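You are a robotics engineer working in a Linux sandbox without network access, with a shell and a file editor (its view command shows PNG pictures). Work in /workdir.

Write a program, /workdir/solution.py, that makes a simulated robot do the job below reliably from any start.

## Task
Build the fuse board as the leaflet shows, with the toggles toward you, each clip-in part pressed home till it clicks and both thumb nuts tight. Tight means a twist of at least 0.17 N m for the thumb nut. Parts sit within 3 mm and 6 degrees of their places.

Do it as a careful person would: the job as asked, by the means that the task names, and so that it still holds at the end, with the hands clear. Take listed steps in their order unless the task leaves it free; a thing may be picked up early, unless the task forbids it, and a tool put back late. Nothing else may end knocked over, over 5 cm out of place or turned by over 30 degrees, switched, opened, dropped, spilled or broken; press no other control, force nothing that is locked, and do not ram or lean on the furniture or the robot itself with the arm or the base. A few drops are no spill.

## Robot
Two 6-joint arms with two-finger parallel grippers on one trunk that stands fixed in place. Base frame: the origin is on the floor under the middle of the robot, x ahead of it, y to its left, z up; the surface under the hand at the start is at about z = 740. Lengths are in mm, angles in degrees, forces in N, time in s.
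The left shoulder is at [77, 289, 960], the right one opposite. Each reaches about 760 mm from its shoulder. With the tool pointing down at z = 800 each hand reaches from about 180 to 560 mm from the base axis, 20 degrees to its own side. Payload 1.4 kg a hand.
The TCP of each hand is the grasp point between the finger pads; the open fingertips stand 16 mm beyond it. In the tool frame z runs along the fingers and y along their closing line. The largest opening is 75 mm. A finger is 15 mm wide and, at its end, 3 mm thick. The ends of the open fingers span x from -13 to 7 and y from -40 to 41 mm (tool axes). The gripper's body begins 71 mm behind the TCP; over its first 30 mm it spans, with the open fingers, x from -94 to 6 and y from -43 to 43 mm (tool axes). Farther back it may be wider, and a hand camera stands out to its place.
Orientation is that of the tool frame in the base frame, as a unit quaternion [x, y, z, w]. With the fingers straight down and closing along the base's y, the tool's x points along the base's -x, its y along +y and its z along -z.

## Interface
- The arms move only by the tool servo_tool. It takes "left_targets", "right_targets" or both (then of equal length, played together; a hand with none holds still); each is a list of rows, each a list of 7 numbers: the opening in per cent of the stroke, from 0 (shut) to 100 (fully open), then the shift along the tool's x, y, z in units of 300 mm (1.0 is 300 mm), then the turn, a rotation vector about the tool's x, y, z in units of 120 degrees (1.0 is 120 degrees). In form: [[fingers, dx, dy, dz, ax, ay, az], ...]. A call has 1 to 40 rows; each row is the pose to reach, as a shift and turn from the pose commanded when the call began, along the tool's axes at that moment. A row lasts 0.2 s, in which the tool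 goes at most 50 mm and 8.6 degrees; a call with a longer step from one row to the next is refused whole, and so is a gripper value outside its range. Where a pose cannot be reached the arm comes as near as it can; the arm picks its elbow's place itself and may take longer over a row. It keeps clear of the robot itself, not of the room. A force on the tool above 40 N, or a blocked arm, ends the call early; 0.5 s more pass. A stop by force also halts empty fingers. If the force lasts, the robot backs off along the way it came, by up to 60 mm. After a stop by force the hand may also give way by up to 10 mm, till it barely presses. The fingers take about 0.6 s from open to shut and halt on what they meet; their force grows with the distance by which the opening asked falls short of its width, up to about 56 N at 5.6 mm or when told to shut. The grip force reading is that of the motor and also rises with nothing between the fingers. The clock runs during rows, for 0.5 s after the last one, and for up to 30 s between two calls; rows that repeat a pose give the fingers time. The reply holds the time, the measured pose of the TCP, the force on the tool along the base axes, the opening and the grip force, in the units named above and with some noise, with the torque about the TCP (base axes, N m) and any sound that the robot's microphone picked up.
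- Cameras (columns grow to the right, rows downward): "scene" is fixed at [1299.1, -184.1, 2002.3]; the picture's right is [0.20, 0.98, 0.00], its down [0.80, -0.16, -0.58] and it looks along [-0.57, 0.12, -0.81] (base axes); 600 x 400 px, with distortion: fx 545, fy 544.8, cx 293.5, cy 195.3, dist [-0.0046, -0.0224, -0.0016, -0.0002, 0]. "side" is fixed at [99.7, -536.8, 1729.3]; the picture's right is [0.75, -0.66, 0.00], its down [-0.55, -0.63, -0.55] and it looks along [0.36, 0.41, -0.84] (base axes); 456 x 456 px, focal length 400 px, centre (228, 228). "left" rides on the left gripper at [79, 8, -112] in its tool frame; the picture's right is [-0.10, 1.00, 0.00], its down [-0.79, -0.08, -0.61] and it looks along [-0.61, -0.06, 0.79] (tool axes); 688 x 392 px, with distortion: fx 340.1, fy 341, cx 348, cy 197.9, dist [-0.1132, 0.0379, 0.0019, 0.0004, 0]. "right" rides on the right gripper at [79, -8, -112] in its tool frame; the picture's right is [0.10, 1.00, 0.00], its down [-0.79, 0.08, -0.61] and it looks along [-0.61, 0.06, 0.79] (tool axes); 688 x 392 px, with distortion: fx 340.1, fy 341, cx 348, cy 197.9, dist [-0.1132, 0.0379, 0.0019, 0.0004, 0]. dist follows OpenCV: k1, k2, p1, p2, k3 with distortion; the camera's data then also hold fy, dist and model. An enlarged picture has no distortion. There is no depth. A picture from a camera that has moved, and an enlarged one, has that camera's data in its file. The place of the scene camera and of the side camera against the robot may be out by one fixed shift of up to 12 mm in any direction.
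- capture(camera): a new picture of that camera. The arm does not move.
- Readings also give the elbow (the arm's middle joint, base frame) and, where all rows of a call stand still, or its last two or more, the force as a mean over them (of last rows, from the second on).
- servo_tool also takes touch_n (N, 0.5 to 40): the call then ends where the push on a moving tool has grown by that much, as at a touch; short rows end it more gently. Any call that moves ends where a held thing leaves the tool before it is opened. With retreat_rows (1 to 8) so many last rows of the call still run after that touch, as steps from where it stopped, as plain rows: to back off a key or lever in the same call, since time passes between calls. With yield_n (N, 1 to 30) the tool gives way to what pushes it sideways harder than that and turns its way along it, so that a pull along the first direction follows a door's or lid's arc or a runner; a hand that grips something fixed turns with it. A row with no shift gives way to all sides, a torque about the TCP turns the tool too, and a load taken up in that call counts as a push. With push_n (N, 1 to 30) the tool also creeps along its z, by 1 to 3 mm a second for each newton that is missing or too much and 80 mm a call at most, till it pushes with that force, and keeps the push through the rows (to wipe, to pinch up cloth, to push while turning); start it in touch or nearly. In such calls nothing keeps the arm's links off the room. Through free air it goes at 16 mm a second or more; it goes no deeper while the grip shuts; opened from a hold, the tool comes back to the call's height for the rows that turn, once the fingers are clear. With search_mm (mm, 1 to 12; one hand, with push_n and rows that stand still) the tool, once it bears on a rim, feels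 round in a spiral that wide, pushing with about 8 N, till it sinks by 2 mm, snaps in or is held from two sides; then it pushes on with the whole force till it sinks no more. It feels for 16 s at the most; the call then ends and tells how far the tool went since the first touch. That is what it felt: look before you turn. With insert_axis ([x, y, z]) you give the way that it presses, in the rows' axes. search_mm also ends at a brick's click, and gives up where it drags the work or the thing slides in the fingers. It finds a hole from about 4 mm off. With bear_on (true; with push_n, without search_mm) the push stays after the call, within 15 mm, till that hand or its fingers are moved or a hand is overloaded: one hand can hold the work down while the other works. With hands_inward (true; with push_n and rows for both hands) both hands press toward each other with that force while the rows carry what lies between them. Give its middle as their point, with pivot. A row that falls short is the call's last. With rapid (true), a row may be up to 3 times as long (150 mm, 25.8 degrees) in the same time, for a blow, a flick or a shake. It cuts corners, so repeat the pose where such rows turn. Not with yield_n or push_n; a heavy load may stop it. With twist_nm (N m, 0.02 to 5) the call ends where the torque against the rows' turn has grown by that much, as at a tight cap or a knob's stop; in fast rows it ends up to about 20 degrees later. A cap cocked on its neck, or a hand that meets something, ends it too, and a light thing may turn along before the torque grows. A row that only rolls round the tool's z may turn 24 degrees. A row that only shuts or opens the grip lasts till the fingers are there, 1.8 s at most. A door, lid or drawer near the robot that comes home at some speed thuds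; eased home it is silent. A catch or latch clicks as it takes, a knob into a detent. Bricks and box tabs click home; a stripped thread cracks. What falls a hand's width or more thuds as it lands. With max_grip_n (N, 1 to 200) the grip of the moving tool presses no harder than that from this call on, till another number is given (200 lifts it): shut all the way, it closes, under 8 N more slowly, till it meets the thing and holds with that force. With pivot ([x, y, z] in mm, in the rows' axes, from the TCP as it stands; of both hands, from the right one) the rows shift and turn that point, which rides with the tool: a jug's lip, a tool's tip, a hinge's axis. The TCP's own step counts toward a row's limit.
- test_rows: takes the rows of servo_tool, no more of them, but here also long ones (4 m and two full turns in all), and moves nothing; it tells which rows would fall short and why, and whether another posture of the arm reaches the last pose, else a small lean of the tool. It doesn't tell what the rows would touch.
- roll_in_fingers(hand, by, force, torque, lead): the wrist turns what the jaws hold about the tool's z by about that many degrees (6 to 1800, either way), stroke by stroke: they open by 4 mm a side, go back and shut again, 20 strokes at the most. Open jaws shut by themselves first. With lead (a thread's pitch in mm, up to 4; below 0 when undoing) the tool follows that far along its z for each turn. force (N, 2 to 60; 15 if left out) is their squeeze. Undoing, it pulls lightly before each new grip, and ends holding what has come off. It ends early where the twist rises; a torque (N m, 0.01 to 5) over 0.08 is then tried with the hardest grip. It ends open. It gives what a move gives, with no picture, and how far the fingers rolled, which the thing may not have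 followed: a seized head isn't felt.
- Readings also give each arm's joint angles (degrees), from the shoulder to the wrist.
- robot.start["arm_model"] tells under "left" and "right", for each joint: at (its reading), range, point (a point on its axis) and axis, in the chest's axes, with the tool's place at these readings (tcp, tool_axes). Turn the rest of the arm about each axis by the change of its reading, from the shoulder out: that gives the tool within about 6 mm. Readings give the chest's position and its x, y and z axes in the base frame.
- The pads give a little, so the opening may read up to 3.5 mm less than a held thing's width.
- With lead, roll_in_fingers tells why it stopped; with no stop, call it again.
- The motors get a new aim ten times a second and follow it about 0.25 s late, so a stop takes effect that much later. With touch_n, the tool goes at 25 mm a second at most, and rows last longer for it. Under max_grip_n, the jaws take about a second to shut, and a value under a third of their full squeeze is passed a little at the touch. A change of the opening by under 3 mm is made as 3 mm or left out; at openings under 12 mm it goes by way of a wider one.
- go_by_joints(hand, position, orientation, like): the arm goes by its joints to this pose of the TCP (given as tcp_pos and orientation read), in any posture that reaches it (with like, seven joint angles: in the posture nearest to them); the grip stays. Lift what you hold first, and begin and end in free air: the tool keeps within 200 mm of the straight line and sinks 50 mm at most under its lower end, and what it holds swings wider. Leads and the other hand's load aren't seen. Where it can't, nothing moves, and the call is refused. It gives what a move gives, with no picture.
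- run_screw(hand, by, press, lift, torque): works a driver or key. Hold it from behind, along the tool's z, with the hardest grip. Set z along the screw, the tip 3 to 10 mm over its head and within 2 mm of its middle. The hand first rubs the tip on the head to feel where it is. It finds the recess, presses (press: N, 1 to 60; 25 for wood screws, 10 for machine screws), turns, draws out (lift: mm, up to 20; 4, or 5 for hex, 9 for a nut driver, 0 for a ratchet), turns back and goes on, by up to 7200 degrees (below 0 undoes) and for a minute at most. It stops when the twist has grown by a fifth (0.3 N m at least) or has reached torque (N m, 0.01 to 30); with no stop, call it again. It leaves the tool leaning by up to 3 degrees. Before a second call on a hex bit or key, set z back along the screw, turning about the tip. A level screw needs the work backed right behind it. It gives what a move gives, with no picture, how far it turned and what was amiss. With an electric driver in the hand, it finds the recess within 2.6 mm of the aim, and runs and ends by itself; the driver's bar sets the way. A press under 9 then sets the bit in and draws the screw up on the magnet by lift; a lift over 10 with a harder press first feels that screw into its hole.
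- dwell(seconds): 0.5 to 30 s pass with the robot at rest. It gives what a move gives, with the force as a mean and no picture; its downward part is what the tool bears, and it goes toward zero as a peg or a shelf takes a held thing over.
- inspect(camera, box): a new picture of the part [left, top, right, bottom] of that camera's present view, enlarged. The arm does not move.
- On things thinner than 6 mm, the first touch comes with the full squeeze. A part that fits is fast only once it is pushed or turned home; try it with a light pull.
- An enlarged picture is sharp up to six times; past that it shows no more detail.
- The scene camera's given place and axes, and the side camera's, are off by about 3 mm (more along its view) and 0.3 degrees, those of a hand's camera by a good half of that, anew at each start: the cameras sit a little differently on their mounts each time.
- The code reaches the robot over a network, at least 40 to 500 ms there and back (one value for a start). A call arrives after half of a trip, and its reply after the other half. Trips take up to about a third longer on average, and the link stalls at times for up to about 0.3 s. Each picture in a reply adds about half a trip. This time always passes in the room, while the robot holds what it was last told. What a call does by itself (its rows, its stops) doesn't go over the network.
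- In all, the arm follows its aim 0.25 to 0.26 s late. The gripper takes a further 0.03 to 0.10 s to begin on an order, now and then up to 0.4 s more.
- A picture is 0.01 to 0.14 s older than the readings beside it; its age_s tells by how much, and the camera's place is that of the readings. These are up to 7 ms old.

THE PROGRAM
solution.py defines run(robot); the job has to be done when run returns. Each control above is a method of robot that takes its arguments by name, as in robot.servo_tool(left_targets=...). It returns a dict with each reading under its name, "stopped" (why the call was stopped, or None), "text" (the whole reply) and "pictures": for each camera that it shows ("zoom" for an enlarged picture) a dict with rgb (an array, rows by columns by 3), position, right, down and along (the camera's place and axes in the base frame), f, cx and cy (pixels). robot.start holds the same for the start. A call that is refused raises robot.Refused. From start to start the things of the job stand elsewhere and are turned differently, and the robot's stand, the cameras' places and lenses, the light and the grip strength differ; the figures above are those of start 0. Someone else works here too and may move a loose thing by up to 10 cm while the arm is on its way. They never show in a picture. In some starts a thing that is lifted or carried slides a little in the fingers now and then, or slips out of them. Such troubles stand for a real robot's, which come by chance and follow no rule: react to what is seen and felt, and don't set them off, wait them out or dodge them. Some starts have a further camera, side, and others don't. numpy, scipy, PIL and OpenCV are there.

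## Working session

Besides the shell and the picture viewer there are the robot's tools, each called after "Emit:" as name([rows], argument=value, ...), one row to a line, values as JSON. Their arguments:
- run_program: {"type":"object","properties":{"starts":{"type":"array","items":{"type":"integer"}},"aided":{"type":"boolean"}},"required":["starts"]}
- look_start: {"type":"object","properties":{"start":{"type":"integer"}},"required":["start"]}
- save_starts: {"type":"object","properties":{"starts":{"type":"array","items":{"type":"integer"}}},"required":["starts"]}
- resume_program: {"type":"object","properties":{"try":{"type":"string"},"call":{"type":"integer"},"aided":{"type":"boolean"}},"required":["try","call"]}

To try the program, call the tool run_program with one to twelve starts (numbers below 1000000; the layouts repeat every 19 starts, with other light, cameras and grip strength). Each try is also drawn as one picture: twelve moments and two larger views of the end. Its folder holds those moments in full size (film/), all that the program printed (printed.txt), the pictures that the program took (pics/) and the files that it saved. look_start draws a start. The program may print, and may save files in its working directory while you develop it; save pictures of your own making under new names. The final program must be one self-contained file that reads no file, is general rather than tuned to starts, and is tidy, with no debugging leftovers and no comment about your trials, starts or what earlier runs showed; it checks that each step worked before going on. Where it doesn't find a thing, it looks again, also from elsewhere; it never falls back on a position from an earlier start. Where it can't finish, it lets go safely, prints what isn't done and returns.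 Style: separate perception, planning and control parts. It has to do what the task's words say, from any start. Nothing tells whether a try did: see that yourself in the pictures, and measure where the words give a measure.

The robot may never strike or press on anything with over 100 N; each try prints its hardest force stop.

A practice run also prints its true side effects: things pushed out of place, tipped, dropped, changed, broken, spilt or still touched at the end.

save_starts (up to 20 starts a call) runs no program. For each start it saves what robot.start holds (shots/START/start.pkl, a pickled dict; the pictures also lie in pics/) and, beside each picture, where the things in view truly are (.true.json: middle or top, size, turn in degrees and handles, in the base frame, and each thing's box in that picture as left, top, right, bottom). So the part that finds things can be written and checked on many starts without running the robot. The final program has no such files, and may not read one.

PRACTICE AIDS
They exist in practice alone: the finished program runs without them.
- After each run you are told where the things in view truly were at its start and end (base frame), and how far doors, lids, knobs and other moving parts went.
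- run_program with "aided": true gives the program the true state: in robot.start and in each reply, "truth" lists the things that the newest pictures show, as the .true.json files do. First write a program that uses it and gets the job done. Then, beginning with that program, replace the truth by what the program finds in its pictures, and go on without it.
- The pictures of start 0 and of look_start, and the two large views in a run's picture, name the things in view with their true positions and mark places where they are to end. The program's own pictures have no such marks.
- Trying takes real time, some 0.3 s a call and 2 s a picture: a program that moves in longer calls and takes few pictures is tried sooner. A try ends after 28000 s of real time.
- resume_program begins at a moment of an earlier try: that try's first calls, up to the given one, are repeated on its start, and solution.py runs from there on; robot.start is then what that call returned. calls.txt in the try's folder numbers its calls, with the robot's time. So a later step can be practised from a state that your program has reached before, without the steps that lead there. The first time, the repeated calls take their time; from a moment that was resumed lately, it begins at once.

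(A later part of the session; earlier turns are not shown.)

```bash
cd /workdir && cat src/80_job* src/75_eyes*
```

```text
# ======================================================================================
# The scene: what is known about the things on the table, and how it is kept true
# ======================================================================================

# Bearing from the shoulder, distance from it, height, yaw and lean of a hand that looks over its half of the table.
LOOKOUTS = ((25, 250, 1040, 0, 8), (-5, 260, 1080, 0, 14), (-35, 280, 1080, 0, 14),
            (-10, 330, 960, 70, -10), (10, 330, 960, -70, -10), (-20, 400, 1030, 30, 14), (22, 400, 1010, 0, 16))
GOOD_FIT, HELD_FIT = .38, .3
HOLD_SPREAD = np.array([1, .5, 1, 1.2, 2.5, 1.2])


@dataclass(eq=False)
class Part:
    kind: Kind
    frame: np.ndarray
    seated: bool = False
    fast: bool = True           # false of a nut that is on its stud but not yet tight

    @property
    def middle(self):
        return apply(self.frame, self.kind.shape.middle)

    @property
    def corners(self):
        return apply(self.frame, self.kind.hull.corners)


class Scene:
    def __init__(self, robot):
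        self.calibration = Calibration(pose(rot_z(-90), (500, 0, TABLE)))
        self.arms = [Arm(robot, name, self.calibration) for name in SIDES]
        for arm, other in zip(self.arms, self.arms[::-1]):
            arm.keep_out = boxed(other.model.body(other.home, STROKE), 30)
        self.cameras = Cameras(robot, self.arms)
        self.leaflet = self.board @ shift(0, 170, 0)
        self.parts, self.calibrated = [], False

    @property
    def board(self):
        return self.calibration.board

    @property
    def area(self):
        """The part of the bench round the board where things can lie."""
        return self.board[:2, 3:] + [[-300, 400], [-600, 600]]

    @property
    def holder(self):
        return next((arm for arm in self.arms if arm.held), None)

    def other(self, arm):
        return self.arms[arm is self.arms[0]]

    def placed(self, without):
        for arm in self.arms:
            if arm.held:
                arm.held.frame = arm.tool @ inverse(arm.hold)
        return [part for part in self.parts if part not in without]

    def loose(self, kind=None):
        return [part for part in self.parts if not part.seated and kind in (None, part.kind)]

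    def obstacles(self, *without):
        return ([(BOARD_HULL, self.board), (LEAFLET.hull, self.leaflet), (TRUNK, np.eye(4))]
                + [(part.kind.hull, part.frame) for part in self.placed(without)])

    def scenery(self, *without):
        return [(BOARD, self.board), (LEAFLET.shape, self.leaflet)] + [(part.kind.shape, part.frame) for part in self.placed(without)]

    def route(self, arm, posture, opening=None):
        load = arm.held and apply(inverse(arm.hold), arm.held.kind.skin)
        *links, hand = self.other(arm).body()
        obstacles = self.obstacles(arm.held) + boxed(links, 15) + [hand]
        arm.model.base = arm.model.usual_base
        arm.follow(plan_route(arm, arm.joints, posture, max(arm.width, opening or 0), obstacles, load), opening=opening)

    def park(self, arm):
        if np.abs(arm.joints - arm.home).max() > 8:
            self.route(arm, arm.home)

    def travel(self, arm, posture, opening=None):
        """Go to a posture, once the other arm is out of the way if its hand is empty."""
        if not self.other(arm).held:
            self.park(self.other(arm))
        self.route(arm, posture, opening)

    def sight_board(self, arm, view, doubt):
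        """Fit the board in a hand's picture and let that improve the calibration."""
        first = not self.calibration.sightings
        guesses = [shift(x, y, 0) @ self.board for x in (-40, 0, 40) for y in range(-160, 161, 40)] if first else [self.board]
        spread = doubt * np.array([9, 9, 9, 2.5, 2.5, 2.5])
        fit = max((fit_pose([view], BOARD, guess, spread, pivot=view.frame) for guess in guesses), key=lambda fit: fit.score * min(fit.points, 300))
        fit = fit_pose([view], BOARD, fit.frame, (3, 3, 3, 1, 1, 1), pivot=fit.frame, count=600)
        if fit.score < .4 or fit.points < 150:
            return False
        if first:
            self.calibration.restart(pose(self.board[:3, :3], (*fit.frame[:2, 3], TABLE)))
        self.calibration.add(arm.side, arm.motors, arm.slack, view.frame, fit)
        self.leaflet = self.board @ shift(0, 170, 0)
        return True

    def calibrate(self):
        """Find the board, and learn from it where the arms and all the cameras truly are."""
        for arm in self.arms:
            arm.anchor()
        for arm in self.arms:
            eyes, seen = [], 0
            while seen < 6 and len(eyes) < 12:
                target = self.board[:3, 3] + 20 * Z
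                self.travel(arm, plan_viewpoint(arm, target, max(220, 340 - 30 * seen), self.obstacles(), eyes))
                view = self.cameras.take(arm.name)
                eyes.append(view.frame[:3, 3])
                seen += self.sight_board(arm, view, max(.25, 1 / (1 + seen)))
            if seen < 3:
                raise Trouble(f'the {arm.name} camera does not find the board')
        stops, corners = self.lookouts(), apply(self.board, BOARD.corners)
        for name in list(self.cameras.fixed):
            self.travel(*stops[self.clearest(name, corners, stops)])
            view = self.cameras.take(name, corners)
            fit = fit_pose([view], BOARD, self.board, (8, 8, 8, .3, .3, .3), pivot=view.frame)
            if fit.score > GOOD_FIT:
                self.cameras.corrections[name] = self.board @ inverse(fit.frame)
            else:
                self.cameras.fixed.remove(name)
        self.calibrated = True

    def lookouts(self):
        """Arms, each with a posture in which it looks over the table or rests."""
        stops = []
        for arm in self.arms:
            for bearing, distance, height, yaw, lean in LOOKOUTS:
                place = (60, 300 * arm.side, height) + rot_z(bearing * arm.side) @ X * distance
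                posture = arm.model.solve(pose(pointing_down((bearing + yaw) * arm.side, lean), place))
                if arm.model.margins(posture).min() > 1:
                    stops.append((arm, posture))
        return stops

    def clearest(self, name, points, stops):
        """The index of the stop at which the arms hide the fewest of some points from a fixed camera."""
        wide = self.cameras.wide[name]
        bodies = [arm.model.body(posture, STROKE) + self.other(arm).model.body(self.other(arm).home, STROKE) for arm, posture in stops]
        return np.argmin([np.isfinite(wide.trace(body, wide.project(points))[0]).sum() for body in bodies])

    def overview(self):
        """Pictures of the whole table from both hands, and of each tile of it from the fixed cameras."""
        stops, views = self.lookouts(), []
        tile = np.array(list(itertools.product(np.linspace(-170, 170, 7), np.linspace(-230, 230, 9), (0, 70))))
        tiles = [(name, self.board[:3, 3] + (x, y, 0) + tile) for name in self.cameras.fixed for x in (-115, 175) for y in (-400, 0, 400)]
        moments = [self.clearest(name, points, stops) for name, points in tiles]
        for index, (arm, posture) in enumerate(stops):
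            self.travel(arm, posture)
            views.append(self.cameras.take(arm.name))
            views += [self.cameras.take(name, points, 6) for (name, points), moment in zip(tiles, moments) if moment == index]
        return views

    def look_round(self, spot, earlier=(), lean=0):
        """Three pictures of whatever lies at a spot, from sides that differ from each other and from those of earlier ones."""
        arm, views = self.arms[int(spot[1] < 0)], []
        fixed = [(BOARD_HULL, self.board)] + [(part.kind.hull, part.frame) for part in self.parts if part.seated]
        target = np.r_[spot[:2], Relief(fixed, spot[:2, None] + [-9, 9], 3).at(spot) + 15]
        for _ in range(3):
            eyes = [view.frame[:3, 3] for view in (*earlier, *views)]
            self.travel(arm, plan_viewpoint(arm, target, 270 - 2 * lean, self.obstacles(), eyes, lean))
            views.append(self.cameras.take(arm.name))
        return views

    def take_stock(self):
        """Look over the whole table for the parts that are not yet fitted, and more closely wherever something is in doubt."""
        views, seated = self.overview(), [part for part in self.parts if part.seated]
        known = [(BOARD_HULL, self.board), (TRUNK, np.eye(4))] + [(part.kind.hull, part.frame) for part in seated]
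        self.cameras.rebalance(views, known)
        self.leaflet = find_leaflet(Survey(views, known).best_views(LEAFLET.shape, self.board @ shift(0, 225, 0), 5), self.board)
        wanted, looked_at = [kind for kind, _ in ASSEMBLY], []
        for part in seated:
            wanted.remove(part.kind)
        for last in (False, False, True):
            survey = Survey(views, known + [(LEAFLET.hull, self.leaflet)])
            found = survey.find_all(wanted, self.area)
            self.parts = seated + [Part(kind, frame) for kind, frame, _ in found]
            spots = [frame[:3, 3] for _, frame, score in found if score < SURE_MATCH] + survey.strange_spots(self.area)[:2 * (len(wanted) - len(found))]
            count = len(views)
            for spot in spots * (not last):
                if all(norm((spot - other)[:2]) > 110 for other in looked_at):
                    looked_at.append(spot)
                    views += self.look_round(spot)
            if len(views) == count:
                break
        for kind, _, _ in found:
            wanted.remove(kind)
        for kind in wanted:
            self.hunt(Part(kind, None), views, self.area)

    def hunt(self, part, views, area, seen_closely=None):
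        """Look for a missing part in some pictures, and again from near the best match unless that is sure. Returns whether it is found."""
        score, frame = Hunt(part.kind, views, self.scenery(), area).find()
        if score > LEAST_FIND / 2:
            spot = apply(frame, part.kind.shape.middle)
            if score < SURE_FIND or seen_closely is None or norm((spot - seen_closely)[:2]) > 100:
                score, frame = Hunt(part.kind, views + self.look_round(spot, views), self.scenery(), area).find()
        if score > LEAST_FIND:
            part.frame = frame
            self.parts.append(part)
            if part.kind is NUT:
                self.examine(part)
        return score > LEAST_FIND

    def examine(self, nut):
        """See which way up a nut is, which only shows from low down, and whether it is on a stud."""
        views, middle = self.look_round(nut.middle, lean=36), shift(NUT.shape.middle)
        fits = [fit_pose(views, NUT.shape, guess, (2, 2, .5, .3, .3, 2), self.scenery(nut))
                for guess in (nut.frame, nut.frame @ middle @ pose(rot_x(180)) @ inverse(middle))]
        nut.frame = max(fits, key=lambda fit: fit.score).frame
        for seat in (self.board @ shift(*place, HOOD_TOP) for place in STUDS):
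            x, y, z = apply(inverse(seat), nut.frame[:3, 3])
            if np.hypot(x, y) < 4 and z < THREAD_LENGTH + 2.5 and nut.frame[2, 2] > .95:
                nut.frame, nut.seated, nut.fast = seat, True, False

    def search(self, part):
        """Find a part anew: round its last place, or else anywhere on the table."""
        spot = np.r_[part.middle[:2], TABLE + 15]
        self.parts = [other for other in self.parts if other is not part]
        views = self.look_round(spot) + [self.cameras.take(name, cube_round(spot, 280), 6) for name in self.cameras.fixed]
        near = np.clip(spot[:2, None] + [-330, 330], *self.area.T[..., None])
        if not self.hunt(part, views, near, spot) and not self.hunt(part, self.overview(), self.area):
            raise Stuck(f'the {part.kind.name} is nowhere to be seen')

    def match(self, view, part, frame, spread, pivot=None):
        """Fit a part to a picture; the score tells how well both edges and colour agree."""
        others = self.scenery(part)
        fit = fit_pose([view], part.kind.shape, frame, spread, others, pivot)
        fit.score *= min(1, fit.points / 40) * min(1, .4 + key_share(view, part.kind, fit.frame, others))
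        return fit

    def relocate(self, part, view):
        """Bring a loose part's pose up to date from a close picture, if that shows its place. Returns whether it is about where it was."""
        kind, middle, guesses = part.kind, shift(part.middle), [part.frame]
        if not kind.round:
            guesses += [middle @ pose(rot_z(180)) @ inverse(middle) @ part.frame, part.frame @ pose(rot_z(180))]
        guesses = [guess for index, guess in enumerate(guesses) if all(distance_between(kind, guess, other) > 1 for other in guesses[:index])]
        for doubt in (4, 12):
            spread = (doubt, doubt, 1.5, .4, .4, .01 if kind.round and abs(part.frame[2, 2]) > .98 else 2 + doubt)
            fits = [self.match(view, part, guess, spread) for guess in guesses]
            if fits[0].points < 20:
                return True
            guess, best = max(zip(guesses, fits), key=lambda pair: pair[1].score + .1 * (pair[1] is fits[0]))
            if best.score > GOOD_FIT:
                near, far = (weigh_fits(kind.shape, guess, middle, np.diag(np.square((leeway, leeway, 1, .2, .2, 20))), [(view, best)],
                                        110 / kind.shape.radius) for leeway in (3, 20))
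                stayed = distance_between(kind, near, part.frame) < 9
                part.frame = near if stayed else far
                return stayed
        raise Lost(part, 'is not where it was')

    def refit_held(self, arm, views):
        """Measure how a part sits in the fingers. A picture only tells where it is across the line of sight."""
        part, pads = arm.held, arm.tool @ shift(0, 0, 8)
        frame = arm.tool @ inverse(arm.hold)
        slide = unit(pads[2, :3] * (1, 0, 1))
        for doubt, needed in ((1, HELD_FIT), (3, GOOD_FIT)):
            spread = HOLD_SPREAD * (doubt, 1, doubt, 1, .25 if part.kind.round else doubt, 1)
            fits = [self.match(view, part, frame, spread * (2.5, 2, 2.5, 1, 1.5, 1), pads) for view in views]
            if max(fit.score for fit in fits[:None if part.kind.large else 1]) > needed:
                break
        else:
            raise Trouble(f'the {part.kind.name} does not sit in the fingers as it should')
        good = [(view, fit) for view, fit in zip(views, fits) if fit.score > HELD_FIT]
        part.frame = weigh_fits(part.kind.shape, frame, pads, doubt_matrix(spread, 1.5 * doubt * slide), good,
                                150 / part.kind.shape.radius if len(views) > 1 else 20)
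        arm.hold = inverse(part.frame) @ arm.tool

    def register(self, arm):
        """Set an arm's model right for the place at hand by its picture of the board. Returns the picture."""
        view = self.cameras.take(arm.name)
        built = Shape(BOARD.solids + [solid.moved(inverse(self.board) @ part.frame) for part in self.parts
                                      if part.seated for solid in part.kind.shape.solids])
        loose = [(part.kind.shape, part.frame) for part in self.placed(()) if not part.seated]
        fit = fit_pose([view], built, self.board, (1.2, 1.2, 1.2, .25, .25, .25), loose, view.frame, 1200)
        if fit.score > .3:
            arm.model.base = self.board @ inverse(fit.frame) @ arm.model.base
            arm.sighted(view, False)
        return view

    def measure(self, parts):
        """Look at the board from both sides. Returns how far each of some fitted parts is from its place, in mm and degrees."""
        views, misses = [], []
        for arm in self.arms:
            self.travel(arm, plan_viewpoint(arm, self.board[:3, 3] + HOOD_TOP * Z, 280, self.obstacles(), lean=24))
            views.append(self.register(arm))
        for part in parts:
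            fit = fit_pose(views, part.kind.shape, part.frame, (2, 2, 2, 1, 1, .01 if part.kind.round else 1), self.scenery(part))
            misses.append(norm(untwist(inverse(part.frame) @ fit.frame).reshape(2, 3)))
        return misses


# ======================================================================================
# Control: the cameras
# ======================================================================================

TABLE_SPOTS = np.array([(x, y, TABLE) for x in np.linspace(240, 700, 20) for y in np.linspace(-480, 480, 41)])


class Cameras:
    """Takes pictures and gives each its true pose, its colour balance and what of the robot hides its sight."""

    def __init__(self, robot, arms):
        self.robot, self.arms = robot, {arm.name: arm for arm in arms}
        self.wide = {name: View(picture) for name, picture in robot.start['pictures'].items()}
        self.fixed = [name for name in self.wide if name not in self.arms]
        self.corrections = {name: np.eye(4) for name in self.fixed}
        self.balances = {name: wood_balance(view.colours(TABLE_SPOTS)) for name, view in self.wide.items()}

    def take(self, name, points=None, closest=4):
        """A picture, enlarged round some points if they are given."""
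        wide, arm = self.wide[name], self.arms.get(name)
        if arm:
            wide.frame = arm.camera
        box = None if points is None else wide.box_round(points, closest)
        if box is None or box[2] - box[0] > .85 * wide.size[0]:
            view = View(self.robot.capture(camera=name)['pictures'][name])
        else:
            view = View(self.robot.inspect(camera=name, box=box)['pictures']['zoom'])
        view.camera, view.balance = name, self.balances[name]
        if arm:
            arm.sighted(view)
        else:
            view.frame = self.corrections[name] @ view.frame
        view.blockers += [thing for other in self.arms.values() if other is not arm for thing in other.body()]
        return view

    def rebalance(self, views, known):
        """Set each camera's colour balance by the table top in its pictures."""
        for name in {view.camera for view in views}:
            own = [view for view in views if view.camera == name]
            colours = np.vstack([view.colours(TABLE_SPOTS[Swatch(view, known).at(TABLE_SPOTS) != UNSEEN]) for view in own])
            self.balances[name][:] = wood_balance(colours)
        View.gradients.cache_clear()
```

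```bash
cd /workdir && sed -n 1,290p src/60_planning*
```

```text
# ======================================================================================
# Planning: room, routes and viewpoints
# ======================================================================================

FINGER_GAP = 6          # between each open finger and the part
ROUTE_ROOM = 22
TABLE_FRICTION = .7
NUT_WIDTH, NUT_OPENING = 24, 39


def gaps(points, obstacles, limit):
    """How far points are from some placed shapes, up to a limit."""
    flat = points.reshape(-1, 3)
    result = np.full(len(flat), float(limit))
    low, high = flat.min(0, initial=1e4), flat.max(0, initial=-1e4)
    for shape, frame in obstacles:
        corners = apply(frame, shape.corners)
        start, end = corners.min(0) - limit, corners.max(0) + limit
        if np.all(start < high) and np.all(end > low):
            near = np.nonzero(flat[:, 2] < end[2])[0]
            for axis in (1, 0):
                near = near[(flat[near, axis] > start[axis]) & (flat[near, axis] < end[axis])]
            result[near] = np.minimum(result[near], shape.gaps(apply(inverse(frame), flat[near]), limit))
    return result.reshape(points.shape[:-1])


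def clearances(arm, postures, openings, obstacles, limit, load=None):
    """The room round an arm in each of some postures, with each of its openings and any points that it carries."""
    result = np.zeros(len(postures))
    openings = np.broadcast_to(openings, (len(postures), np.shape(openings)[-1]))
    for start in range(0, len(postures), 100):
        chunk = slice(start, start + 100)
        frames = arm.model.frames(postures[chunk])
        points = [hand_points(frames[:, 6], column) for column in openings[chunk].T]
        room = [HAND_ROOM] * len(points) + [np.full(len(skin), 8) for _, skin in LINK_POINTS]
        points += [apply(frames[:, index], skin) for index, skin in LINK_POINTS]
        if load is not None:
            points, room = points + [apply(frames[:, 6], load)], room + [np.zeros(len(load))]
        points = np.concatenate(points, 1)
        result[chunk] = (np.minimum(gaps(points, obstacles + arm.keep_out, limit + 8), 3 * (points[..., 2] - TABLE - 1.2)) - np.concatenate(room)).min(1)
    return np.minimum(result, limit)


def posture_costs(arm, postures):
    """Postures near a joint's limit cost more, those beyond it without end."""
    margins = arm.model.margins(postures)
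    return np.where(margins.min(-1) > 2.5, np.sum(np.clip(1 - margins / [14, 14, 14, 14, 14, 14], 0, 1) ** 2, -1) * 2
                    + np.clip(1 - (postures[..., 2] - 25) / 45, 0, 1) ** 2 * 4, np.inf)


def failure_costs(arm, tools):
    """Tool poses like those at which a move has just failed cost more."""
    marks = np.diag([30, 0, -30])
    distances = [np.sum((apply(tools, marks) - apply(failed, marks)) ** 2, (-2, -1)) for failed in arm.failures]
    return 4 * np.sum(np.exp(-np.array(distances) / 600), 0)


def boxed(things, margin):
    """Boxes round some placed shapes, with a margin."""
    return [(Shape([box(DARK, *zip(shape.low - margin, shape.high + margin))]), frame) for shape, frame in things]


def plan_route(arm, start, goal, opening, obstacles, load=None):
    """Postures that lead from one posture to another with room to spare."""
    def room_along(path):
        dense = np.vstack([np.linspace(a, b, int(np.abs(b - a).max() / 3) + 2) for a, b in zip(path, path[1:])])
        away = [np.abs(dense - end).max(1) for end in (start, goal)]
        needed = np.minimum(ROUTE_ROOM, np.minimum(*(room - 3 + .7 * far for room, far in zip(ends, away))))
        return np.min(clearances(arm, dense, [opening], obstacles, ROUTE_ROOM, load) - needed)

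    def raised(posture, height):
        return arm.model.solve(shift(height * Z) @ arm.model.tool(posture))

    ends = clearances(arm, np.array([start, goal]), [opening], obstacles, ROUTE_ROOM, load)
    paths = [[]] + [[raised(start, height), raised(goal, height)] for height in (30, 70, 120)]
    paths += [[start + lift, goal + lift] for lift in np.outer((8, 16, 28), [0, -1, .3, .3, 0, 0])]
    random = np.random.default_rng(0)
    for spread in np.linspace(8, 35, 60):
        detour = random.normal(size=6) * spread - [0, spread, 0, 0, 0, 0]
        paths.append([start + share * (goal - start) + detour for share in random.uniform((0, .6), (.4, 1))])
    best, most = None, -12
    for path in paths:
        if all(arm.model.margins(via).min() > 1 for via in path):
            room = room_along([start, *path, goal])
            if room > most:
                best, most = path, room
            if room >= 0:
                break
    if best is None:
        raise Trouble(f'the {arm.name} arm finds no free way')
    return [*best, goal]


def plan_approach(arm, tool, opening, obstacles, ways=None, load=None):
    """A pose in the clear from which a straight move leads to a tool pose: along the tool, from above, or between."""
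    ways = unit(np.linspace(-tool[:3, 2], Z, 4)) if ways is None else ways
    lengths = np.arange(8, 121, 8)
    starts = pose(tool[:3, :3], tool[:3, 3] + lengths[:, None, None] * ways).reshape(-1, 4, 4)
    postures = arm.model.solve(starts)
    costs, room = posture_costs(arm, postures), np.zeros(len(starts))
    room[np.isfinite(costs)] = clearances(arm, postures[np.isfinite(costs)], [opening], obstacles, 16, load)
    costs, room = costs.reshape(len(lengths), -1), room.reshape(len(lengths), -1)
    tightest = np.minimum.accumulate(np.minimum(room, 6)) if load is None else 6
    costs = np.maximum.accumulate(costs) + 3 * (1 - tightest / 6) ** 2 + 6 * (1 - room / 16) + np.abs(lengths - 40)[:, None] / 50
    if not np.isfinite(costs).any():
        raise Trouble(f'the {arm.name} hand has no straight way in')
    return starts[np.argmin(costs + np.arange(len(ways)) * .1)]


def plan_viewpoint(arm, target, distance, obstacles, avoid=(), lean=0):
    """A posture from which the hand's camera has a free sight of a point, from a side not yet used."""
    toward = heading(target[:2] - (60, 300 * arm.side))
    yaws, leans, stretches = (grid.ravel() for grid in np.meshgrid(np.arange(-100, 101, 20), np.arange(-24, 49, 12), (1, 1.2, 1.5, 1.9, 2.4)))
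    turns = pointing_down(toward + yaws, leans)
    eye, sight = CAMERA_MOUNTS[arm.side][:3, 3], rot_y(-22) @ Z
    tools = pose(turns, target - (turns @ (eye + np.outer(distance * stretches, sight))[..., None])[..., 0])
    postures = arm.model.solve(tools)
    costs = posture_costs(arm, postures) + 3 * (stretches - 1) + ((leans - lean) / (30 - lean / 2)) ** 2 + norm(postures - arm.joints) / 80
    eyes = tools[:, :3, 3] + turns @ eye
    for used in avoid:
        costs += 6 * np.clip(1 - angle_between(eyes - target, used - target) / 45, 0, 1)
    best = np.isfinite(costs)
    room = clearances(arm, postures[best], [arm.opening], obstacles, 30)
    lines = target + np.linspace(.1, 1, 30)[:, None, None] * (eyes[best] - target)
    hidden = gaps(lines, obstacles, 5).min(0) < 4
    costs = costs[best] + 4 * hidden + np.where(room > 18, (30 - room) / 12, np.inf)
    if not np.isfinite(costs).any():
        raise Trouble(f'the {arm.name} camera has no viewpoint')
    return postures[best][costs.argmin()]


# ======================================================================================
# Planning: grips, and how a part gets to its seat
# ======================================================================================

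PAD = np.array([(x, 0, z) for z in range(-3, 16, 2) for x in range(5, -24, -2) if x > -6.5 - (16 - z) * .84])


@dataclass
class Grips:
    """Tool poses in a part's frame, the widths that they hold and what speaks against each."""
    tools: np.ndarray
    widths: np.ndarray
    costs: np.ndarray

    def __getitem__(self, index):
        return Grips(self.tools[index], self.widths[index], self.costs[index])

    def for_pressing(self):
        """The same grips, dearer the more a push down on the part would turn it in the fingers."""
        levers = np.sum(apply(self.tools, [(-1, 0, 10)])[:, 0] * np.cross(self.tools[:, :3, 1], Z), 1)
        return Grips(self.tools, self.widths, self.costs + (levers / 7) ** 2)


@functools.cache
def grips_of(kind):
    turns = (rot_y(np.arange(0, 360, 7.5))[:, None] @ rot_z([0, 180])).reshape(-1, 3, 3)
    fingers = np.vstack([solid.skin(12) for solid in finger_solids(1, 0)])
    found = []
    for faces in kind.faces:
        half = np.array(faces.half)
        spots = [np.linspace(-extent, extent, min(9, int(extent / 2) * 2 + 1)) * (extent > 3) for extent in half + [0, 1]]
        spots[1] = np.r_[spots[1], [-half[1] - 2.2, half[1] + 2.2] if half[1] < 7.5 else []]
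        tools = pose(turns[:, None], [(u, 0, v) for u in spots[0] for v in spots[1]]).reshape(-1, 4, 4) @ shift(1, 0, -9)
        pads = apply(tools, PAD)[..., ::2]
        touching = np.prod(np.clip((half - np.abs(pads)) / 3, 0, 1), -1)
        areas = 4 * touching.sum(1) * max(1, 8 / half[0])
        axes = pose(np.c_[faces.along, faces.across, np.cross(faces.along, faces.across)], faces.centre)
        middles = np.einsum('nk,nkc->nc', touching, pads) / (touching.sum(1)[:, None] + 1e-9)
        levers = np.abs(middles - apply(inverse(axes), kind.shape.middle)[::2]) / np.maximum(half, 12)
        keep = areas > (13 if half[1] < 7.5 and kind.weight < 1 else 24)
        tools, costs = axes @ tools[keep], 60 / areas[keep] + levers[keep] ** 2 @ [1, .2]
        points = np.vstack([(fingers + [0, faces.width / 2 + 3, 0]) * [1, s, 1] for s in (1, -1)] + [HAND_POINTS[HAND_SIDES == 0]])
        room = np.concatenate([kind.hull.gaps(apply(chunk, points).reshape(-1, 3), 4).reshape(len(chunk), -1).min(1)
                               for chunk in np.array_split(tools, 8)])
        found.append((tools[room > 2], np.full(np.sum(room > 2), faces.width), costs[room > 2]))
    return Grips(*map(np.concatenate, zip(*found)))


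def reaching_costs(arm, tools):
    """The postures for some grips from above with fairly level fingers, and what each costs before obstacles are counted."""
    level = (np.abs(tools[..., 2, 1]) < .42) & (tools[..., 2, 2] < -.25)
    postures = np.full(level.shape + (6,), np.nan)
    postures[level] = arm.model.solve(tools[level])
    room = (tools[..., 2, :3] @ HAND_EDGES.T).min(-1) + tools[..., 2, 3] - TABLE - 6
    costs = posture_costs(arm, postures) + 1.5 * (1 + tools[..., 2, 2]) + 30 * tools[..., 2, 1] ** 2 + (postures[..., 4] / 90 - 1) ** 2
    return postures, np.where(level & (room > 0) & np.isfinite(costs), costs + 2 * np.clip(1 - room / 15, 0, 1) ** 2, np.inf)


def holding_costs(arm, grips, frames, obstacles):
    """What each grip costs an arm with the part at each of some poses. A grip already made may be a tighter fit."""
    tools = frames[:, None] @ grips.tools
    postures, costs = reaching_costs(arm, tools)
    able = np.isfinite(costs + grips.costs)
    lifted = posture_costs(arm, arm.model.solve(shift(20 * Z) @ tools[able]))
    costs[able] += np.maximum(lifted - posture_costs(arm, postures[able]), 0) / 2 + failure_costs(arm, tools[able])
    able &= np.isfinite(costs)
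    widths = np.broadcast_to(grips.widths, able.shape)[able]
    room = clearances(arm, postures[able], np.add.outer(widths, [-3, 2 * FINGER_GAP]), obstacles, 6)
    costs[able] += np.where(room > (-1 if arm.held else 1), 3 * (1 - room / 6) ** 2, np.inf)
    return costs + grips.costs


@dataclass
class Move:
    """Take a part with one arm and grip, then seat it, set it down or hand it to the other arm's grip; or drag it, or screw it down."""
    cost: float
    action: str
    arm: object
    grip: Grips
    start: np.ndarray
    goal: np.ndarray
    second_grip: Grips = None


def cheapest(moves):
    return min(filter(None, moves), key=lambda move: move.cost, default=None)


class Options:
    """The grips with which one arm can hold a part at a pose, each with the best of the part's equal turns."""

    def __init__(self, arm, grips, frames, costs):
        self.arm, self.index = arm, np.nonzero(np.isfinite(costs.min(0)))[0]
        self.grips = Grips(grips.tools, grips.widths, costs.min(0))[self.index]
        self.frames = frames[costs.argmin(0)][self.index]

    @classmethod
    def at(cls, arm, kind, grips, frame, obstacles):
        return cls(arm, grips, frame @ kind.twins, holding_costs(arm, grips, frame @ kind.twins, obstacles))

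    @classmethod
    def held(cls, arm):
        return cls(arm, Grips(arm.hold[None], np.array([arm.width + 1]), np.zeros(1)), arm.held.frame[None], np.zeros((1, 1)))


def pressing_costs(arm, grips, frames):
    """A push costs more the farther the soft joints give under it."""
    postures = np.nan_to_num(arm.model.solve(frames[:, None] @ grips.tools))
    slopes = levers(arm.side, arm_frames(arm.side, postures), frames[:, None, :3, 3])
    return (norm(np.sum(slopes * slopes[..., 2:] / JOINT_STIFFNESS[:, None], -2)) / 5) ** 2


def seating_costs(arm, kind, grips, seat, obstacles):
    costs = holding_costs(arm, grips.for_pressing(), seat @ kind.twins, obstacles)
    if kind is NUT:
        sweeps = np.sum(costs < costs.min(0) + 2, 0)
        return costs + np.where((grips.tools[:, 2, 2] < -.57) & (sweeps > 2), 20 / np.maximum(sweeps, 1), np.inf)
    return costs + pressing_costs(arm, grips, seat @ kind.twins) * (kind is not HOOD)


def plan_direct(kind, taking, seat, obstacles):
    grips = taking.grips
    costs = seating_costs(taking.arm, kind, grips, seat, obstacles)
    if np.isfinite(costs).any():
        twin, best = np.unravel_index(costs.argmin(), costs.shape)
        return Move(costs[twin, best], 'seat', taking.arm, grips[best], taking.frames[best], seat @ kind.twins[twin])


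def plan_station(kind, taking, onward, stations, obstacles):
    """Set the part down where one of the onward grips, if any are given, is to be had. It had best be let go as it will lie."""
    lying = np.array([kind.settled(station) for station in stations]).reshape(-1, 4, 4)
    legs = [(taking, stations), (onward, lying) if onward else (taking, stations)]
    extras = (angle_between(stations[:, 2, :3], lying[:, 2, :3]) / 13) ** 2 + 1 + 3 * kind.round * (1 - lying[:, 2, 2])
    bound = extras.copy()
    for leg, frames in legs:
        some = leg.grips[np.argsort(leg.grips.costs)[::len(leg.grips.costs) // 150 + 1]]
        bound += (reaching_costs(leg.arm, frames[:, None] @ some.tools)[1] + some.costs).min(1, initial=np.inf)
    moves = []
    for index in np.argsort(bound)[:min(24, np.isfinite(bound).sum())]:
        down, up = (holding_costs(leg.arm, leg.grips, frames[index, None], obstacles)[0] for leg, frames in legs)
        best = down.argmin()
        if np.isfinite(down[best] + up.min()):
            moves.append(Move(down[best] + up.min() + extras[index], 'set down', taking.arm, taking.grips[best], taking.frames[best], stations[index]))
        if len(moves) == 4:
            break
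    return cheapest(moves)


HANDOVER_POSES = pose(Rotation.random(1200, random_state=0).as_matrix()[:, None],
                      [(340, 0, 940), (410, 0, 940), (380, 80, 960), (380, -80, 960)]).reshape(-1, 4, 4)
DRAWN_BACK = shift(0, 0, -45)


def hands_room(first, second):
    """The room between two hands on one part while either opens and draws back."""
    room = np.inf
    for still, moving in ((first, second), (second, first)):
```

```bash
cd /workdir && ls runs | tail -30 | tr '\n' ' '; echo; ls runs/061_start218; grep -h -i "heard" runs/061_start218/printed.txt | head -5; cat dev/hooks.py | head -120
```

```text
057_start190 057_start191 057_start192 057_start193 057_start194 057_start196 057_start197 057_start198 058_start1 058_start193 058_start194 058_start8 059_start1 059_start8 060_start104 060_start148 060_start195 060_start201 060_start202 060_start203 060_start207 060_start208 061_start200 061_start204 061_start206 061_start210 061_start214 061_start216 061_start218 061_start222 
calls.txt
ck1016.pkl
ck1042.pkl
ck1065.pkl
ck1104.pkl
ck112.pkl
ck1134.pkl
ck1152.pkl
ck1173.pkl
ck1199.pkl
ck1221.pkl
ck1334.pkl
ck1369.pkl
ck1381.pkl
ck141.pkl
ck1520.pkl
ck1560.pkl
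ck1741.pkl
ck1757.pkl
ck197.pkl
ck226.pkl
ck243.pkl
ck269.pkl
ck290.pkl
ck298.pkl
ck322.pkl
ck334.pkl
ck352.pkl
ck387.pkl
ck412.pkl
ck470.pkl
ck494.pkl
ck511.pkl
ck532.pkl
ck560.pkl
ck584.pkl
ck684.pkl
ck710.pkl
ck722.pkl
ck741.pkl
ck753.pkl
ck781.pkl
ck790.pkl
ck821.pkl
ck832.pkl
ck850.pkl
ck855.pkl
ck879.pkl
ck897.pkl
ck909.pkl
ck929.pkl
ck939.pkl
ck966.pkl
ck977.pkl
ck986.pkl
ck995.pkl
dbg.txt
film
film.png
fric.txt
pics
printed.txt
solution.py
survey80.pkl
v001.jpg
v002.jpg
v003.jpg
v004.jpg
v005.jpg
v006.jpg
v007.jpg
v008.jpg
v009.jpg
v010.jpg
v011.jpg
v012.jpg
v013.jpg
v014.jpg
v015.jpg
v016.jpg
v017.jpg
v018.jpg
v019.jpg
v020.jpg
v021.jpg
v022.jpg
v023.jpg
v024.jpg
v025.jpg
v026.jpg
v027.jpg
v028.jpg
v029.jpg
v030.jpg
v031.jpg
v032.jpg
v033.jpg
v034.jpg
v035.jpg
v036.jpg
v037.jpg
v038.jpg
v039.jpg
v040.jpg
v041.jpg
v042.jpg
v043.jpg
v044.jpg
v045.jpg
v046.jpg
v047.jpg
v048.jpg
v049.jpg
v050.jpg
v051.jpg
v052.jpg
v053.jpg
v054.jpg
v055.jpg
v056.jpg
v057.jpg
v058.jpg
v059.jpg
v060.jpg
v061.jpg
v062.jpg
v063.jpg
v064.jpg
v065.jpg
v066.jpg
v067.jpg
v068.jpg
v069.jpg
v070.jpg
v071.jpg
v072.jpg
v073.jpg
v074.jpg
v075.jpg
v076.jpg
v077.jpg
v078.jpg
v079.jpg
v080.jpg
v081.jpg
v082.jpg
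v083.jpg
v084.jpg
v085.jpg
v086.jpg
v087.jpg
v088.jpg
v089.jpg
v090.jpg
v091.jpg
v092.jpg
v093.jpg
v094.jpg
v095.jpg
v096.jpg
v097.jpg
v098.jpg
v099.jpg
v100.jpg
v101.jpg
v102.jpg
v103.jpg
v104.jpg
v105.jpg
v106.jpg
v107.jpg
v108.jpg
v109.jpg
v110.jpg
v111.jpg
v112.jpg
v113.jpg
v114.jpg
v115.jpg
v116.jpg
v117.jpg
v118.jpg
v119.jpg
v120.jpg
v121.jpg
v122.jpg
v123.jpg
v124.jpg
v125.jpg
v126.jpg
v127.jpg
v128.jpg
v129.jpg
v130.jpg
v131.jpg
v132.jpg
v133.jpg
v134.jpg
v135.jpg
v136.jpg
v137.jpg
v138.jpg
v139.jpg
v140.jpg
v141.jpg
v142.jpg
v143.jpg
v144.jpg
v145.jpg
v146.jpg
v147.jpg
v148.jpg
v149.jpg
v150.jpg
v151.jpg
v152.jpg
v153.jpg
v154.jpg
v155.jpg
v156.jpg
v157.jpg
v158.jpg
v159.jpg
v160.jpg
v161.jpg
v162.jpg
v163.jpg
v164.jpg
v165.jpg
v166.jpg
v167.jpg
v168.jpg
v169.jpg
v170.jpg
v171.jpg
v172.jpg
v173.jpg
v174.jpg
v175.jpg
v176.jpg
v177.jpg
v178.jpg
v179.jpg
v180.jpg
v181.jpg
v182.jpg
v183.jpg
v184.jpg
v185.jpg
v186.jpg
v187.jpg
v188.jpg
v189.jpg
v190.jpg
v191.jpg
v192.jpg
v193.jpg
v194.jpg
v195.jpg
v196.jpg
v197.jpg
v198.jpg
v199.jpg
v200.jpg
v201.jpg
v202.jpg
v203.jpg
v204.jpg
v205.jpg
v206.jpg
v207.jpg
v208.jpg
v209.jpg
v210.jpg
v211.jpg
v212.jpg
v213.jpg
v214.jpg
v215.jpg
v216.jpg
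v217.jpg
v218.jpg
v219.jpg
v220.jpg
v221.jpg
v222.jpg
v223.jpg
v224.jpg
v225.jpg
v226.jpg
v227.jpg
v228.jpg
v229.jpg
v230.jpg
v231.jpg
v232.jpg
v233.jpg
v234.jpg
v235.jpg
v236.jpg
v237.jpg
v238.jpg
v239.jpg
v240.jpg
v241.jpg
v242.jpg
v243.jpg
v244.jpg
v245.jpg
v246.jpg
v247.jpg
v248.jpg
v249.jpg
v250.jpg
v251.jpg
v252.jpg
v253.jpg
v254.jpg
v255.jpg
v256.jpg
v257.jpg
v258.jpg
v259.jpg
v260.jpg
v261.jpg
v262.jpg
v263.jpg
v264.jpg
v265.jpg
v266.jpg
v267.jpg
v268.jpg
v269.jpg
v270.jpg
v271.jpg
v272.jpg
v273.jpg
v274.jpg
v275.jpg
v276.jpg
v277.jpg
v278.jpg
v279.jpg
v280.jpg
v281.jpg
v282.jpg
v283.jpg
v284.jpg
v285.jpg
v286.jpg
v287.jpg
v288.jpg
v289.jpg
v290.jpg
v291.jpg
v292.jpg
v293.jpg
v294.jpg
v295.jpg
v296.jpg
v297.jpg
v298.jpg
v299.jpg
v300.jpg
v301.jpg
v302.jpg
v303.jpg
v304.jpg
v305.jpg
v306.jpg
v307.jpg
v308.jpg
v309.jpg
v310.jpg
v311.jpg
v312.jpg
v313.jpg
v314.jpg
v315.jpg
v316.jpg
v317.jpg
v318.jpg
v319.jpg
v320.jpg
v321.jpg
v322.jpg
v323.jpg
v324.jpg
v325.jpg
v326.jpg
v327.jpg
v328.jpg
v329.jpg
v330.jpg
v331.jpg
v332.jpg
v333.jpg
v334.jpg
v335.jpg
v336.jpg
v337.jpg
v338.jpg
v339.jpg
v340.jpg
v341.jpg
v342.jpg
v343.jpg
v344.jpg
v345.jpg
v346.jpg
v347.jpg
v348.jpg
v349.jpg
v350.jpg
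v351.jpg
v352.jpg
v353.jpg
v354.jpg
v355.jpg
v356.jpg
v357.jpg
v358.jpg
v359.jpg
v360.jpg
v361.jpg
v362.jpg
v363.jpg
v364.jpg
v365.jpg


# ---------------- development hooks ----------------
import pickle,time,sys,traceback,re
np.set_printoptions(precision=1,suppress=True,linewidth=220)
_DBG=open('dbg.txt','w',buffering=1)
def dbg(*a): print(*a,file=_DBG)
LOG=[];STATE={'n':0,'calls':0,'truth':{}}
def dump(view):
    return dict(png=cv2.imencode('.png',view.raw)[1],f=view.f,centre=view.centre,valid=cv2.imencode('.png',view.valid)[1],frame=view.frame,balance=view.balance.copy(),size=view.size,margin=view.margin,
                blockers=[([(s.paint,s.corners) for s in sh.solids],fr) for sh,fr in view.blockers],name=view.camera)
def overlay(view,things,tag,others=()):
    im=np.clip(view.raw[...,::-1]*view.balance[::-1]*115,0,255).astype('u1')
    for (shape,frame),col in zip(things,[(0,0,255),(0,255,0),(255,0,255)]*9):
        try: o=Outline(view,shape,frame,others)
        except Exception: continue
        for p in o.pixels: cv2.circle(im,tuple(np.round(p*16).astype(int)),10,col,-1,cv2.LINE_AA,4)
    STATE['n']+=1;cv2.putText(im,tag,(4,im.shape[0]-6),0,.5,(0,255,255),1);cv2.imwrite('v%03d.jpg'%STATE['n'],im);return 'v%03d'%STATE['n']
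def wrap(cls,name,after=None,before=None):
    old=getattr(cls,name) if not isinstance(cls,dict) else cls[name]
    def new(*a,**k):
        pre=before(*a,**k) if before else None
        r=old(*a,**k)
        if after: after(r,pre,*a,**k)
        return r
    if isinstance(cls,dict): cls[name]=new
    else: setattr(cls,name,new)
def save(): pickle.dump(LOG,open('log.pkl','wb'))
class Counting:
    def __init__(s,robot): s.robot=robot;s.start=robot.start;s.Refused=robot.Refused
    def __getattr__(s,n):
        f=getattr(s.robot,n)
        def g(**k):
            STATE['calls']+=1;r=f(**k)
            extra=[l for l in r.get('text','').split('\n') if not re.match(r'(time_s|stops so far|left_|right_|chest|left joints allow|right joints allow)',l) and l.strip()]
            if n not in('capture','inspect') and extra: dbg('      said[%d]'%STATE['calls'],' | '.join(extra)[:300])
            if r.get('truth'): STATE['last']=[t for t in r['truth'] if isinstance(t,dict)]
            return r
        return g
KN={k.name:k for k,_ in ASSEMBLY}
def checkpoint(scene):
    st=dict(cal=(scene.calibration.first_board,scene.calibration.values,scene.calibration.sightings),leaflet=scene.leaflet,corr=scene.cameras.corrections,bal=scene.cameras.balances,
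            wide={n:dump(v) for n,v in scene.cameras.wide.items()},parts=[(p.kind.name,{k:v for k,v in vars(p).items() if k!='kind'}) for p in scene.parts],
            arms=[({k:v for k,v in vars(a).items() if k not in('robot','calibration','friction','held','reply','keep_out')},vars(a.friction),a.held and scene.parts.index(a.held)) for a in scene.arms])
    pickle.dump(st,open('ck%d.pkl'%STATE['calls'],'wb'));dbg('CHECKPOINT',STATE['calls'],'t',max(a.reply['time_s'] for a in scene.arms))
def undump(d):
    v=View.__new__(View);v.raw=cv2.imdecode(d['png'],1);v.valid=cv2.imdecode(d['valid'],0);v.slopes={}
    for k in ('f','centre','frame','balance','size','margin'): setattr(v,k,d[k])
    v.camera=v.name=d['name'];v.blockers=[(Shape([Solid(p,*np.split(c,2)) for p,c in sh]),fr) for sh,fr in d['blockers']];return v
def restore(robot,blob,calls):
    import base64,zlib
    st=pickle.loads(zlib.decompress(base64.b85decode(blob)));scene=Scene.__new__(Scene);C=scene.calibration=Calibration(st['cal'][0]);C.values,C.sightings=st['cal'][1:];C.refit()
    scene.leaflet=st['leaflet'];scene.parts=[Part(KN[n],**d) for n,d in st['parts']];scene.arms=[]
    for d,fr,h in st['arms']:
        a=Arm.__new__(Arm);a.push=np.zeros(6);a.failures=[];a.mishaps=0;vars(a).update(d);a.robot=robot;a.calibration=C;a.friction=Friction();a.clicks=0;'widening' in fr and vars(a.friction).update(fr);a.held=None if h is None else scene.parts[h];a.reply={'time_s':0};scene.arms.append(a)
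    for a,o in zip(scene.arms,scene.arms[::-1]): a.keep_out=boxed(o.model.body(o.home,STROKE),30)
    c=scene.cameras=Cameras.__new__(Cameras);c.robot=robot;c.arms={a.name:a for a in scene.arms};c.wide={n:undump(d) for n,d in st['wide'].items()};c.fixed=[n for n in c.wide if n not in c.arms];c.corrections=st['corr'];c.balances=st['bal']
    STATE['calls']=calls;return scene
def r2(a): return np.round(a,2).tolist()
VERB=1
def _fol(r,pre,self,path,speed=FAST,*a,**k):
    if VERB>1: dbg('      follow',self.name[0],speed,'miss',r2(self.joints-path[-1]),self.tool[:3,3]-self.model.tool(path[-1])[:3,3])
wrap(Arm,'follow',_fol)
wrap(Arm,'settle',lambda r,pre,self,tool,*a,**k: dbg('    settle',(STATE['calls']-pre)//2,untwist(inverse(tool)@self.tool)),lambda *a,**k:STATE['calls'])
wrap(Arm,'grip',lambda r,pre,self,*a,**k: a[0]!=39 and dbg('    grip',self.name,a,self.width,self.reply[self.name+'_gripper_force']))
wrap(Handler,'reach',lambda r,pre,arm,hover,goal,*a: dbg('    reach',untwist(inverse(goal)@arm.tool),'q',arm.joints.round()));Handler.reach=staticmethod(Handler.reach)
def _m(r,pre,self,view,part,frame,spread,pivot=None):
    P=pivot if pivot is not None else shift(part.middle)
    v=overlay(view,[(part.kind.shape,r.frame)],part.kind.name,self.scenery(part))
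    dbg('      match',view.camera,'%.2f n%d'%(r.score,r.points),untwist(inverse(P)@r.frame@inverse(frame)@P),v)
wrap(Scene,'match',_m)
def true_middle(part):
    c=[t for t in STATE.get('last',[]) if part.kind.name.split()[-1] in t['name'] and part.kind.name.split()[0] in t['name']]
    if c:
        t=min(c,key=lambda t:norm(t['centre']-part.middle));return 'TRUE-est %s tilt %s yaw %s'%(t['centre']-part.middle,t.get('tilt'),t.get('yaw'))
wrap(Scene,'refit_held',lambda r,pre,self,arm,views: dbg('    refit',untwist(inverse(arm.hold)@pre),true_middle(arm.held)),lambda self,arm,views:arm.hold)
wrap(Scene,'register',lambda r,pre,self,arm: dbg('    register',untwist(inverse(arm.tool)@arm.model.base@inverse(pre)@arm.tool),overlay(r,[(BOARD,self.board)],'board',self.scenery()[1:])),lambda self,arm:arm.model.base)
wrap(Scene,'overview',lambda r,pre,self: STATE.__setitem__('views',r))
def _ts(r,pre,self,*a,**k):
    pickle.dump([('survey',dump(v)) for v in STATE['views']]+[('board',self.board,self.calibration.values)],open('survey%d.pkl'%STATE['calls'],'wb'))
    dbg('stock',[(p.kind.name[:2]+p.kind.name.split()[-1][:2],*p.middle[:2].round().astype(int).tolist()) for p in self.parts if not p.seated])
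wrap(Scene,'take_stock',_ts)
FR=open('fric.txt','w',buffering=1)
def _fl(self,path,speed=FAST,opening=None,free=True,push=None,**k): return self.aims_along(path,speed)[1]*free
wrap(Arm,'follow',lambda r,pre,self,path,speed=FAST,*a,**k: pre.any() and print(self.side,speed,[k for k,_ in ASSEMBLY].index(self.held.kind) if self.held else -1,*r2(self.joints),*pre,*r2(self.aim-self.motors),*r2(self.joints-path[-1]),*r2(self.burden(self.joints)/(self.held.kind.weight if self.held else 1)),file=FR),_fl)
def _pl(self,m,p):
    pre=STATE.get('cpu',0);STATE['cpu']=time.process_time()
    if m: dbg('MOVE',p.kind.name,m.arm.name,m.action,'%.1f'%m.cost,'at',p.middle[:2].round(),'grip',m.grip.tools[:3,3],m.grip.tools[:3,2],m.grip.tools[:3,0],m.grip.widths,'goal',m.goal[:3,3],'%.0fs'%(time.process_time()-pre))
wrap(Job,'carry_out',None,_pl)
wrap(Scene,'search',lambda r,pre,self,part: dbg('    search',part.kind.name,pre.round(),'->',part.middle.round(),part.frame[2,:3].round(1),true_middle(part)),lambda self,part:part.middle)
wrap(Job,'recover',lambda r,pre,self,t: checkpoint(self.scene),lambda self,t: dbg('TROUBLE',t if isinstance(t,Trouble) else 'BUG '+repr(t)+str([(f.name,f.lineno) for f in traceback.extract_tb(t.__traceback__)][-3:]),[(f.name,f.lineno) for f in traceback.extract_tb(t.__traceback__)][1:] if VERB>1 else [f.name for f in traceback.extract_tb(t.__traceback__) if f.name!='new'][1:]))
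wrap(Job,'install',None,lambda self,kind,seat:(checkpoint(self.scene),dbg('STEP',[i for i,(k,s) in enumerate(ASSEMBLY) if s is seat][0],kind.name)))
def off(arm):
    A=STATE['seat'];return untwist(inverse(pose(A[0],A[1][:3,3]))@arm.tool@inverse(arm.hold)@inverse(A[1])@pose(A[0],A[1][:3,3]))
def _en(self,arm,seat): STATE['seat']=(self.scene.board[:3,:3],self.scene.board@seat);checkpoint(self.scene)
wrap(Handler,'enter',lambda r,pre,self,arm,seat: STATE.pop('seat') and None,_en)
wrap(Arm,'move',lambda r,pre,self,*a,**k: 'seat' in STATE and self.held and dbg('    at',off(self),self.reply[self.name+'_ft_force'],self.joints.round() if not 'push' in k else ''))
wrap(Handler,'look_at_held',lambda r,pre,self,arm,*a: 'seat' in STATE and dbg('    measured',off(arm)))
wrap(Arm,'anchor',None,lambda self: dbg('    anchor',self.reply.get(self.name+'_ft_force'),'clicks',self.clicks))
def _sn(self,arm,seat): STATE['seat']=(self.scene.board[:3,:3],self.scene.board@seat);checkpoint(self.scene)
wrap(Handler,'start_nut',lambda r,pre,self,arm,stroke: STATE.pop('seat') and None,_sn)
wrap(Handler,'tighten',lambda r,pre,self,arm,tools: dbg('    tighten',r))
wrap(Handler,'take_again',lambda r,pre,arm,tools,tol: dbg('    again',len(tools)*5,*pre,arm.tool[:3,3]-tools[0][:3,3]),lambda arm,tools,tol: (arm.torque,arm.width,arm.reply[arm.name+'_ft_force']));Handler.take_again=staticmethod(Handler.take_again)
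def _so(r,pre,self,part,move):
    arm=move.arm;seat=inverse(self.scene.board)@move.goal
    v=self.cameras.take(arm.name);fit=fit_pose([v],NUT.shape,self.scene.board@seat,(.5,.5,3,.1,.1,.1),self.scene.scenery(pre));dbg('    nut seen',(inverse(self.scene.board@seat)@fit.frame)[:3,3],fit.score,overlay(v,[(NUT.shape,fit.frame)],'n'))
wrap(Handler,'screw_down',_so,lambda self,part,move:part)
wrap(Scene,'examine',lambda r,pre,self,nut: dbg('    examine',pre.round(1),'->',nut.frame[2,:3].round(1),nut.middle,nut.seated),lambda self,nut:nut.frame[2,:3].copy())
wrap(Hunt,'find',lambda r,pre,self: dbg('    hunt',self.kind.name,'%.2f'%r[0],r[1] is not None and (apply(r[1],self.kind.shape.middle),r[1][2,:3])))
```

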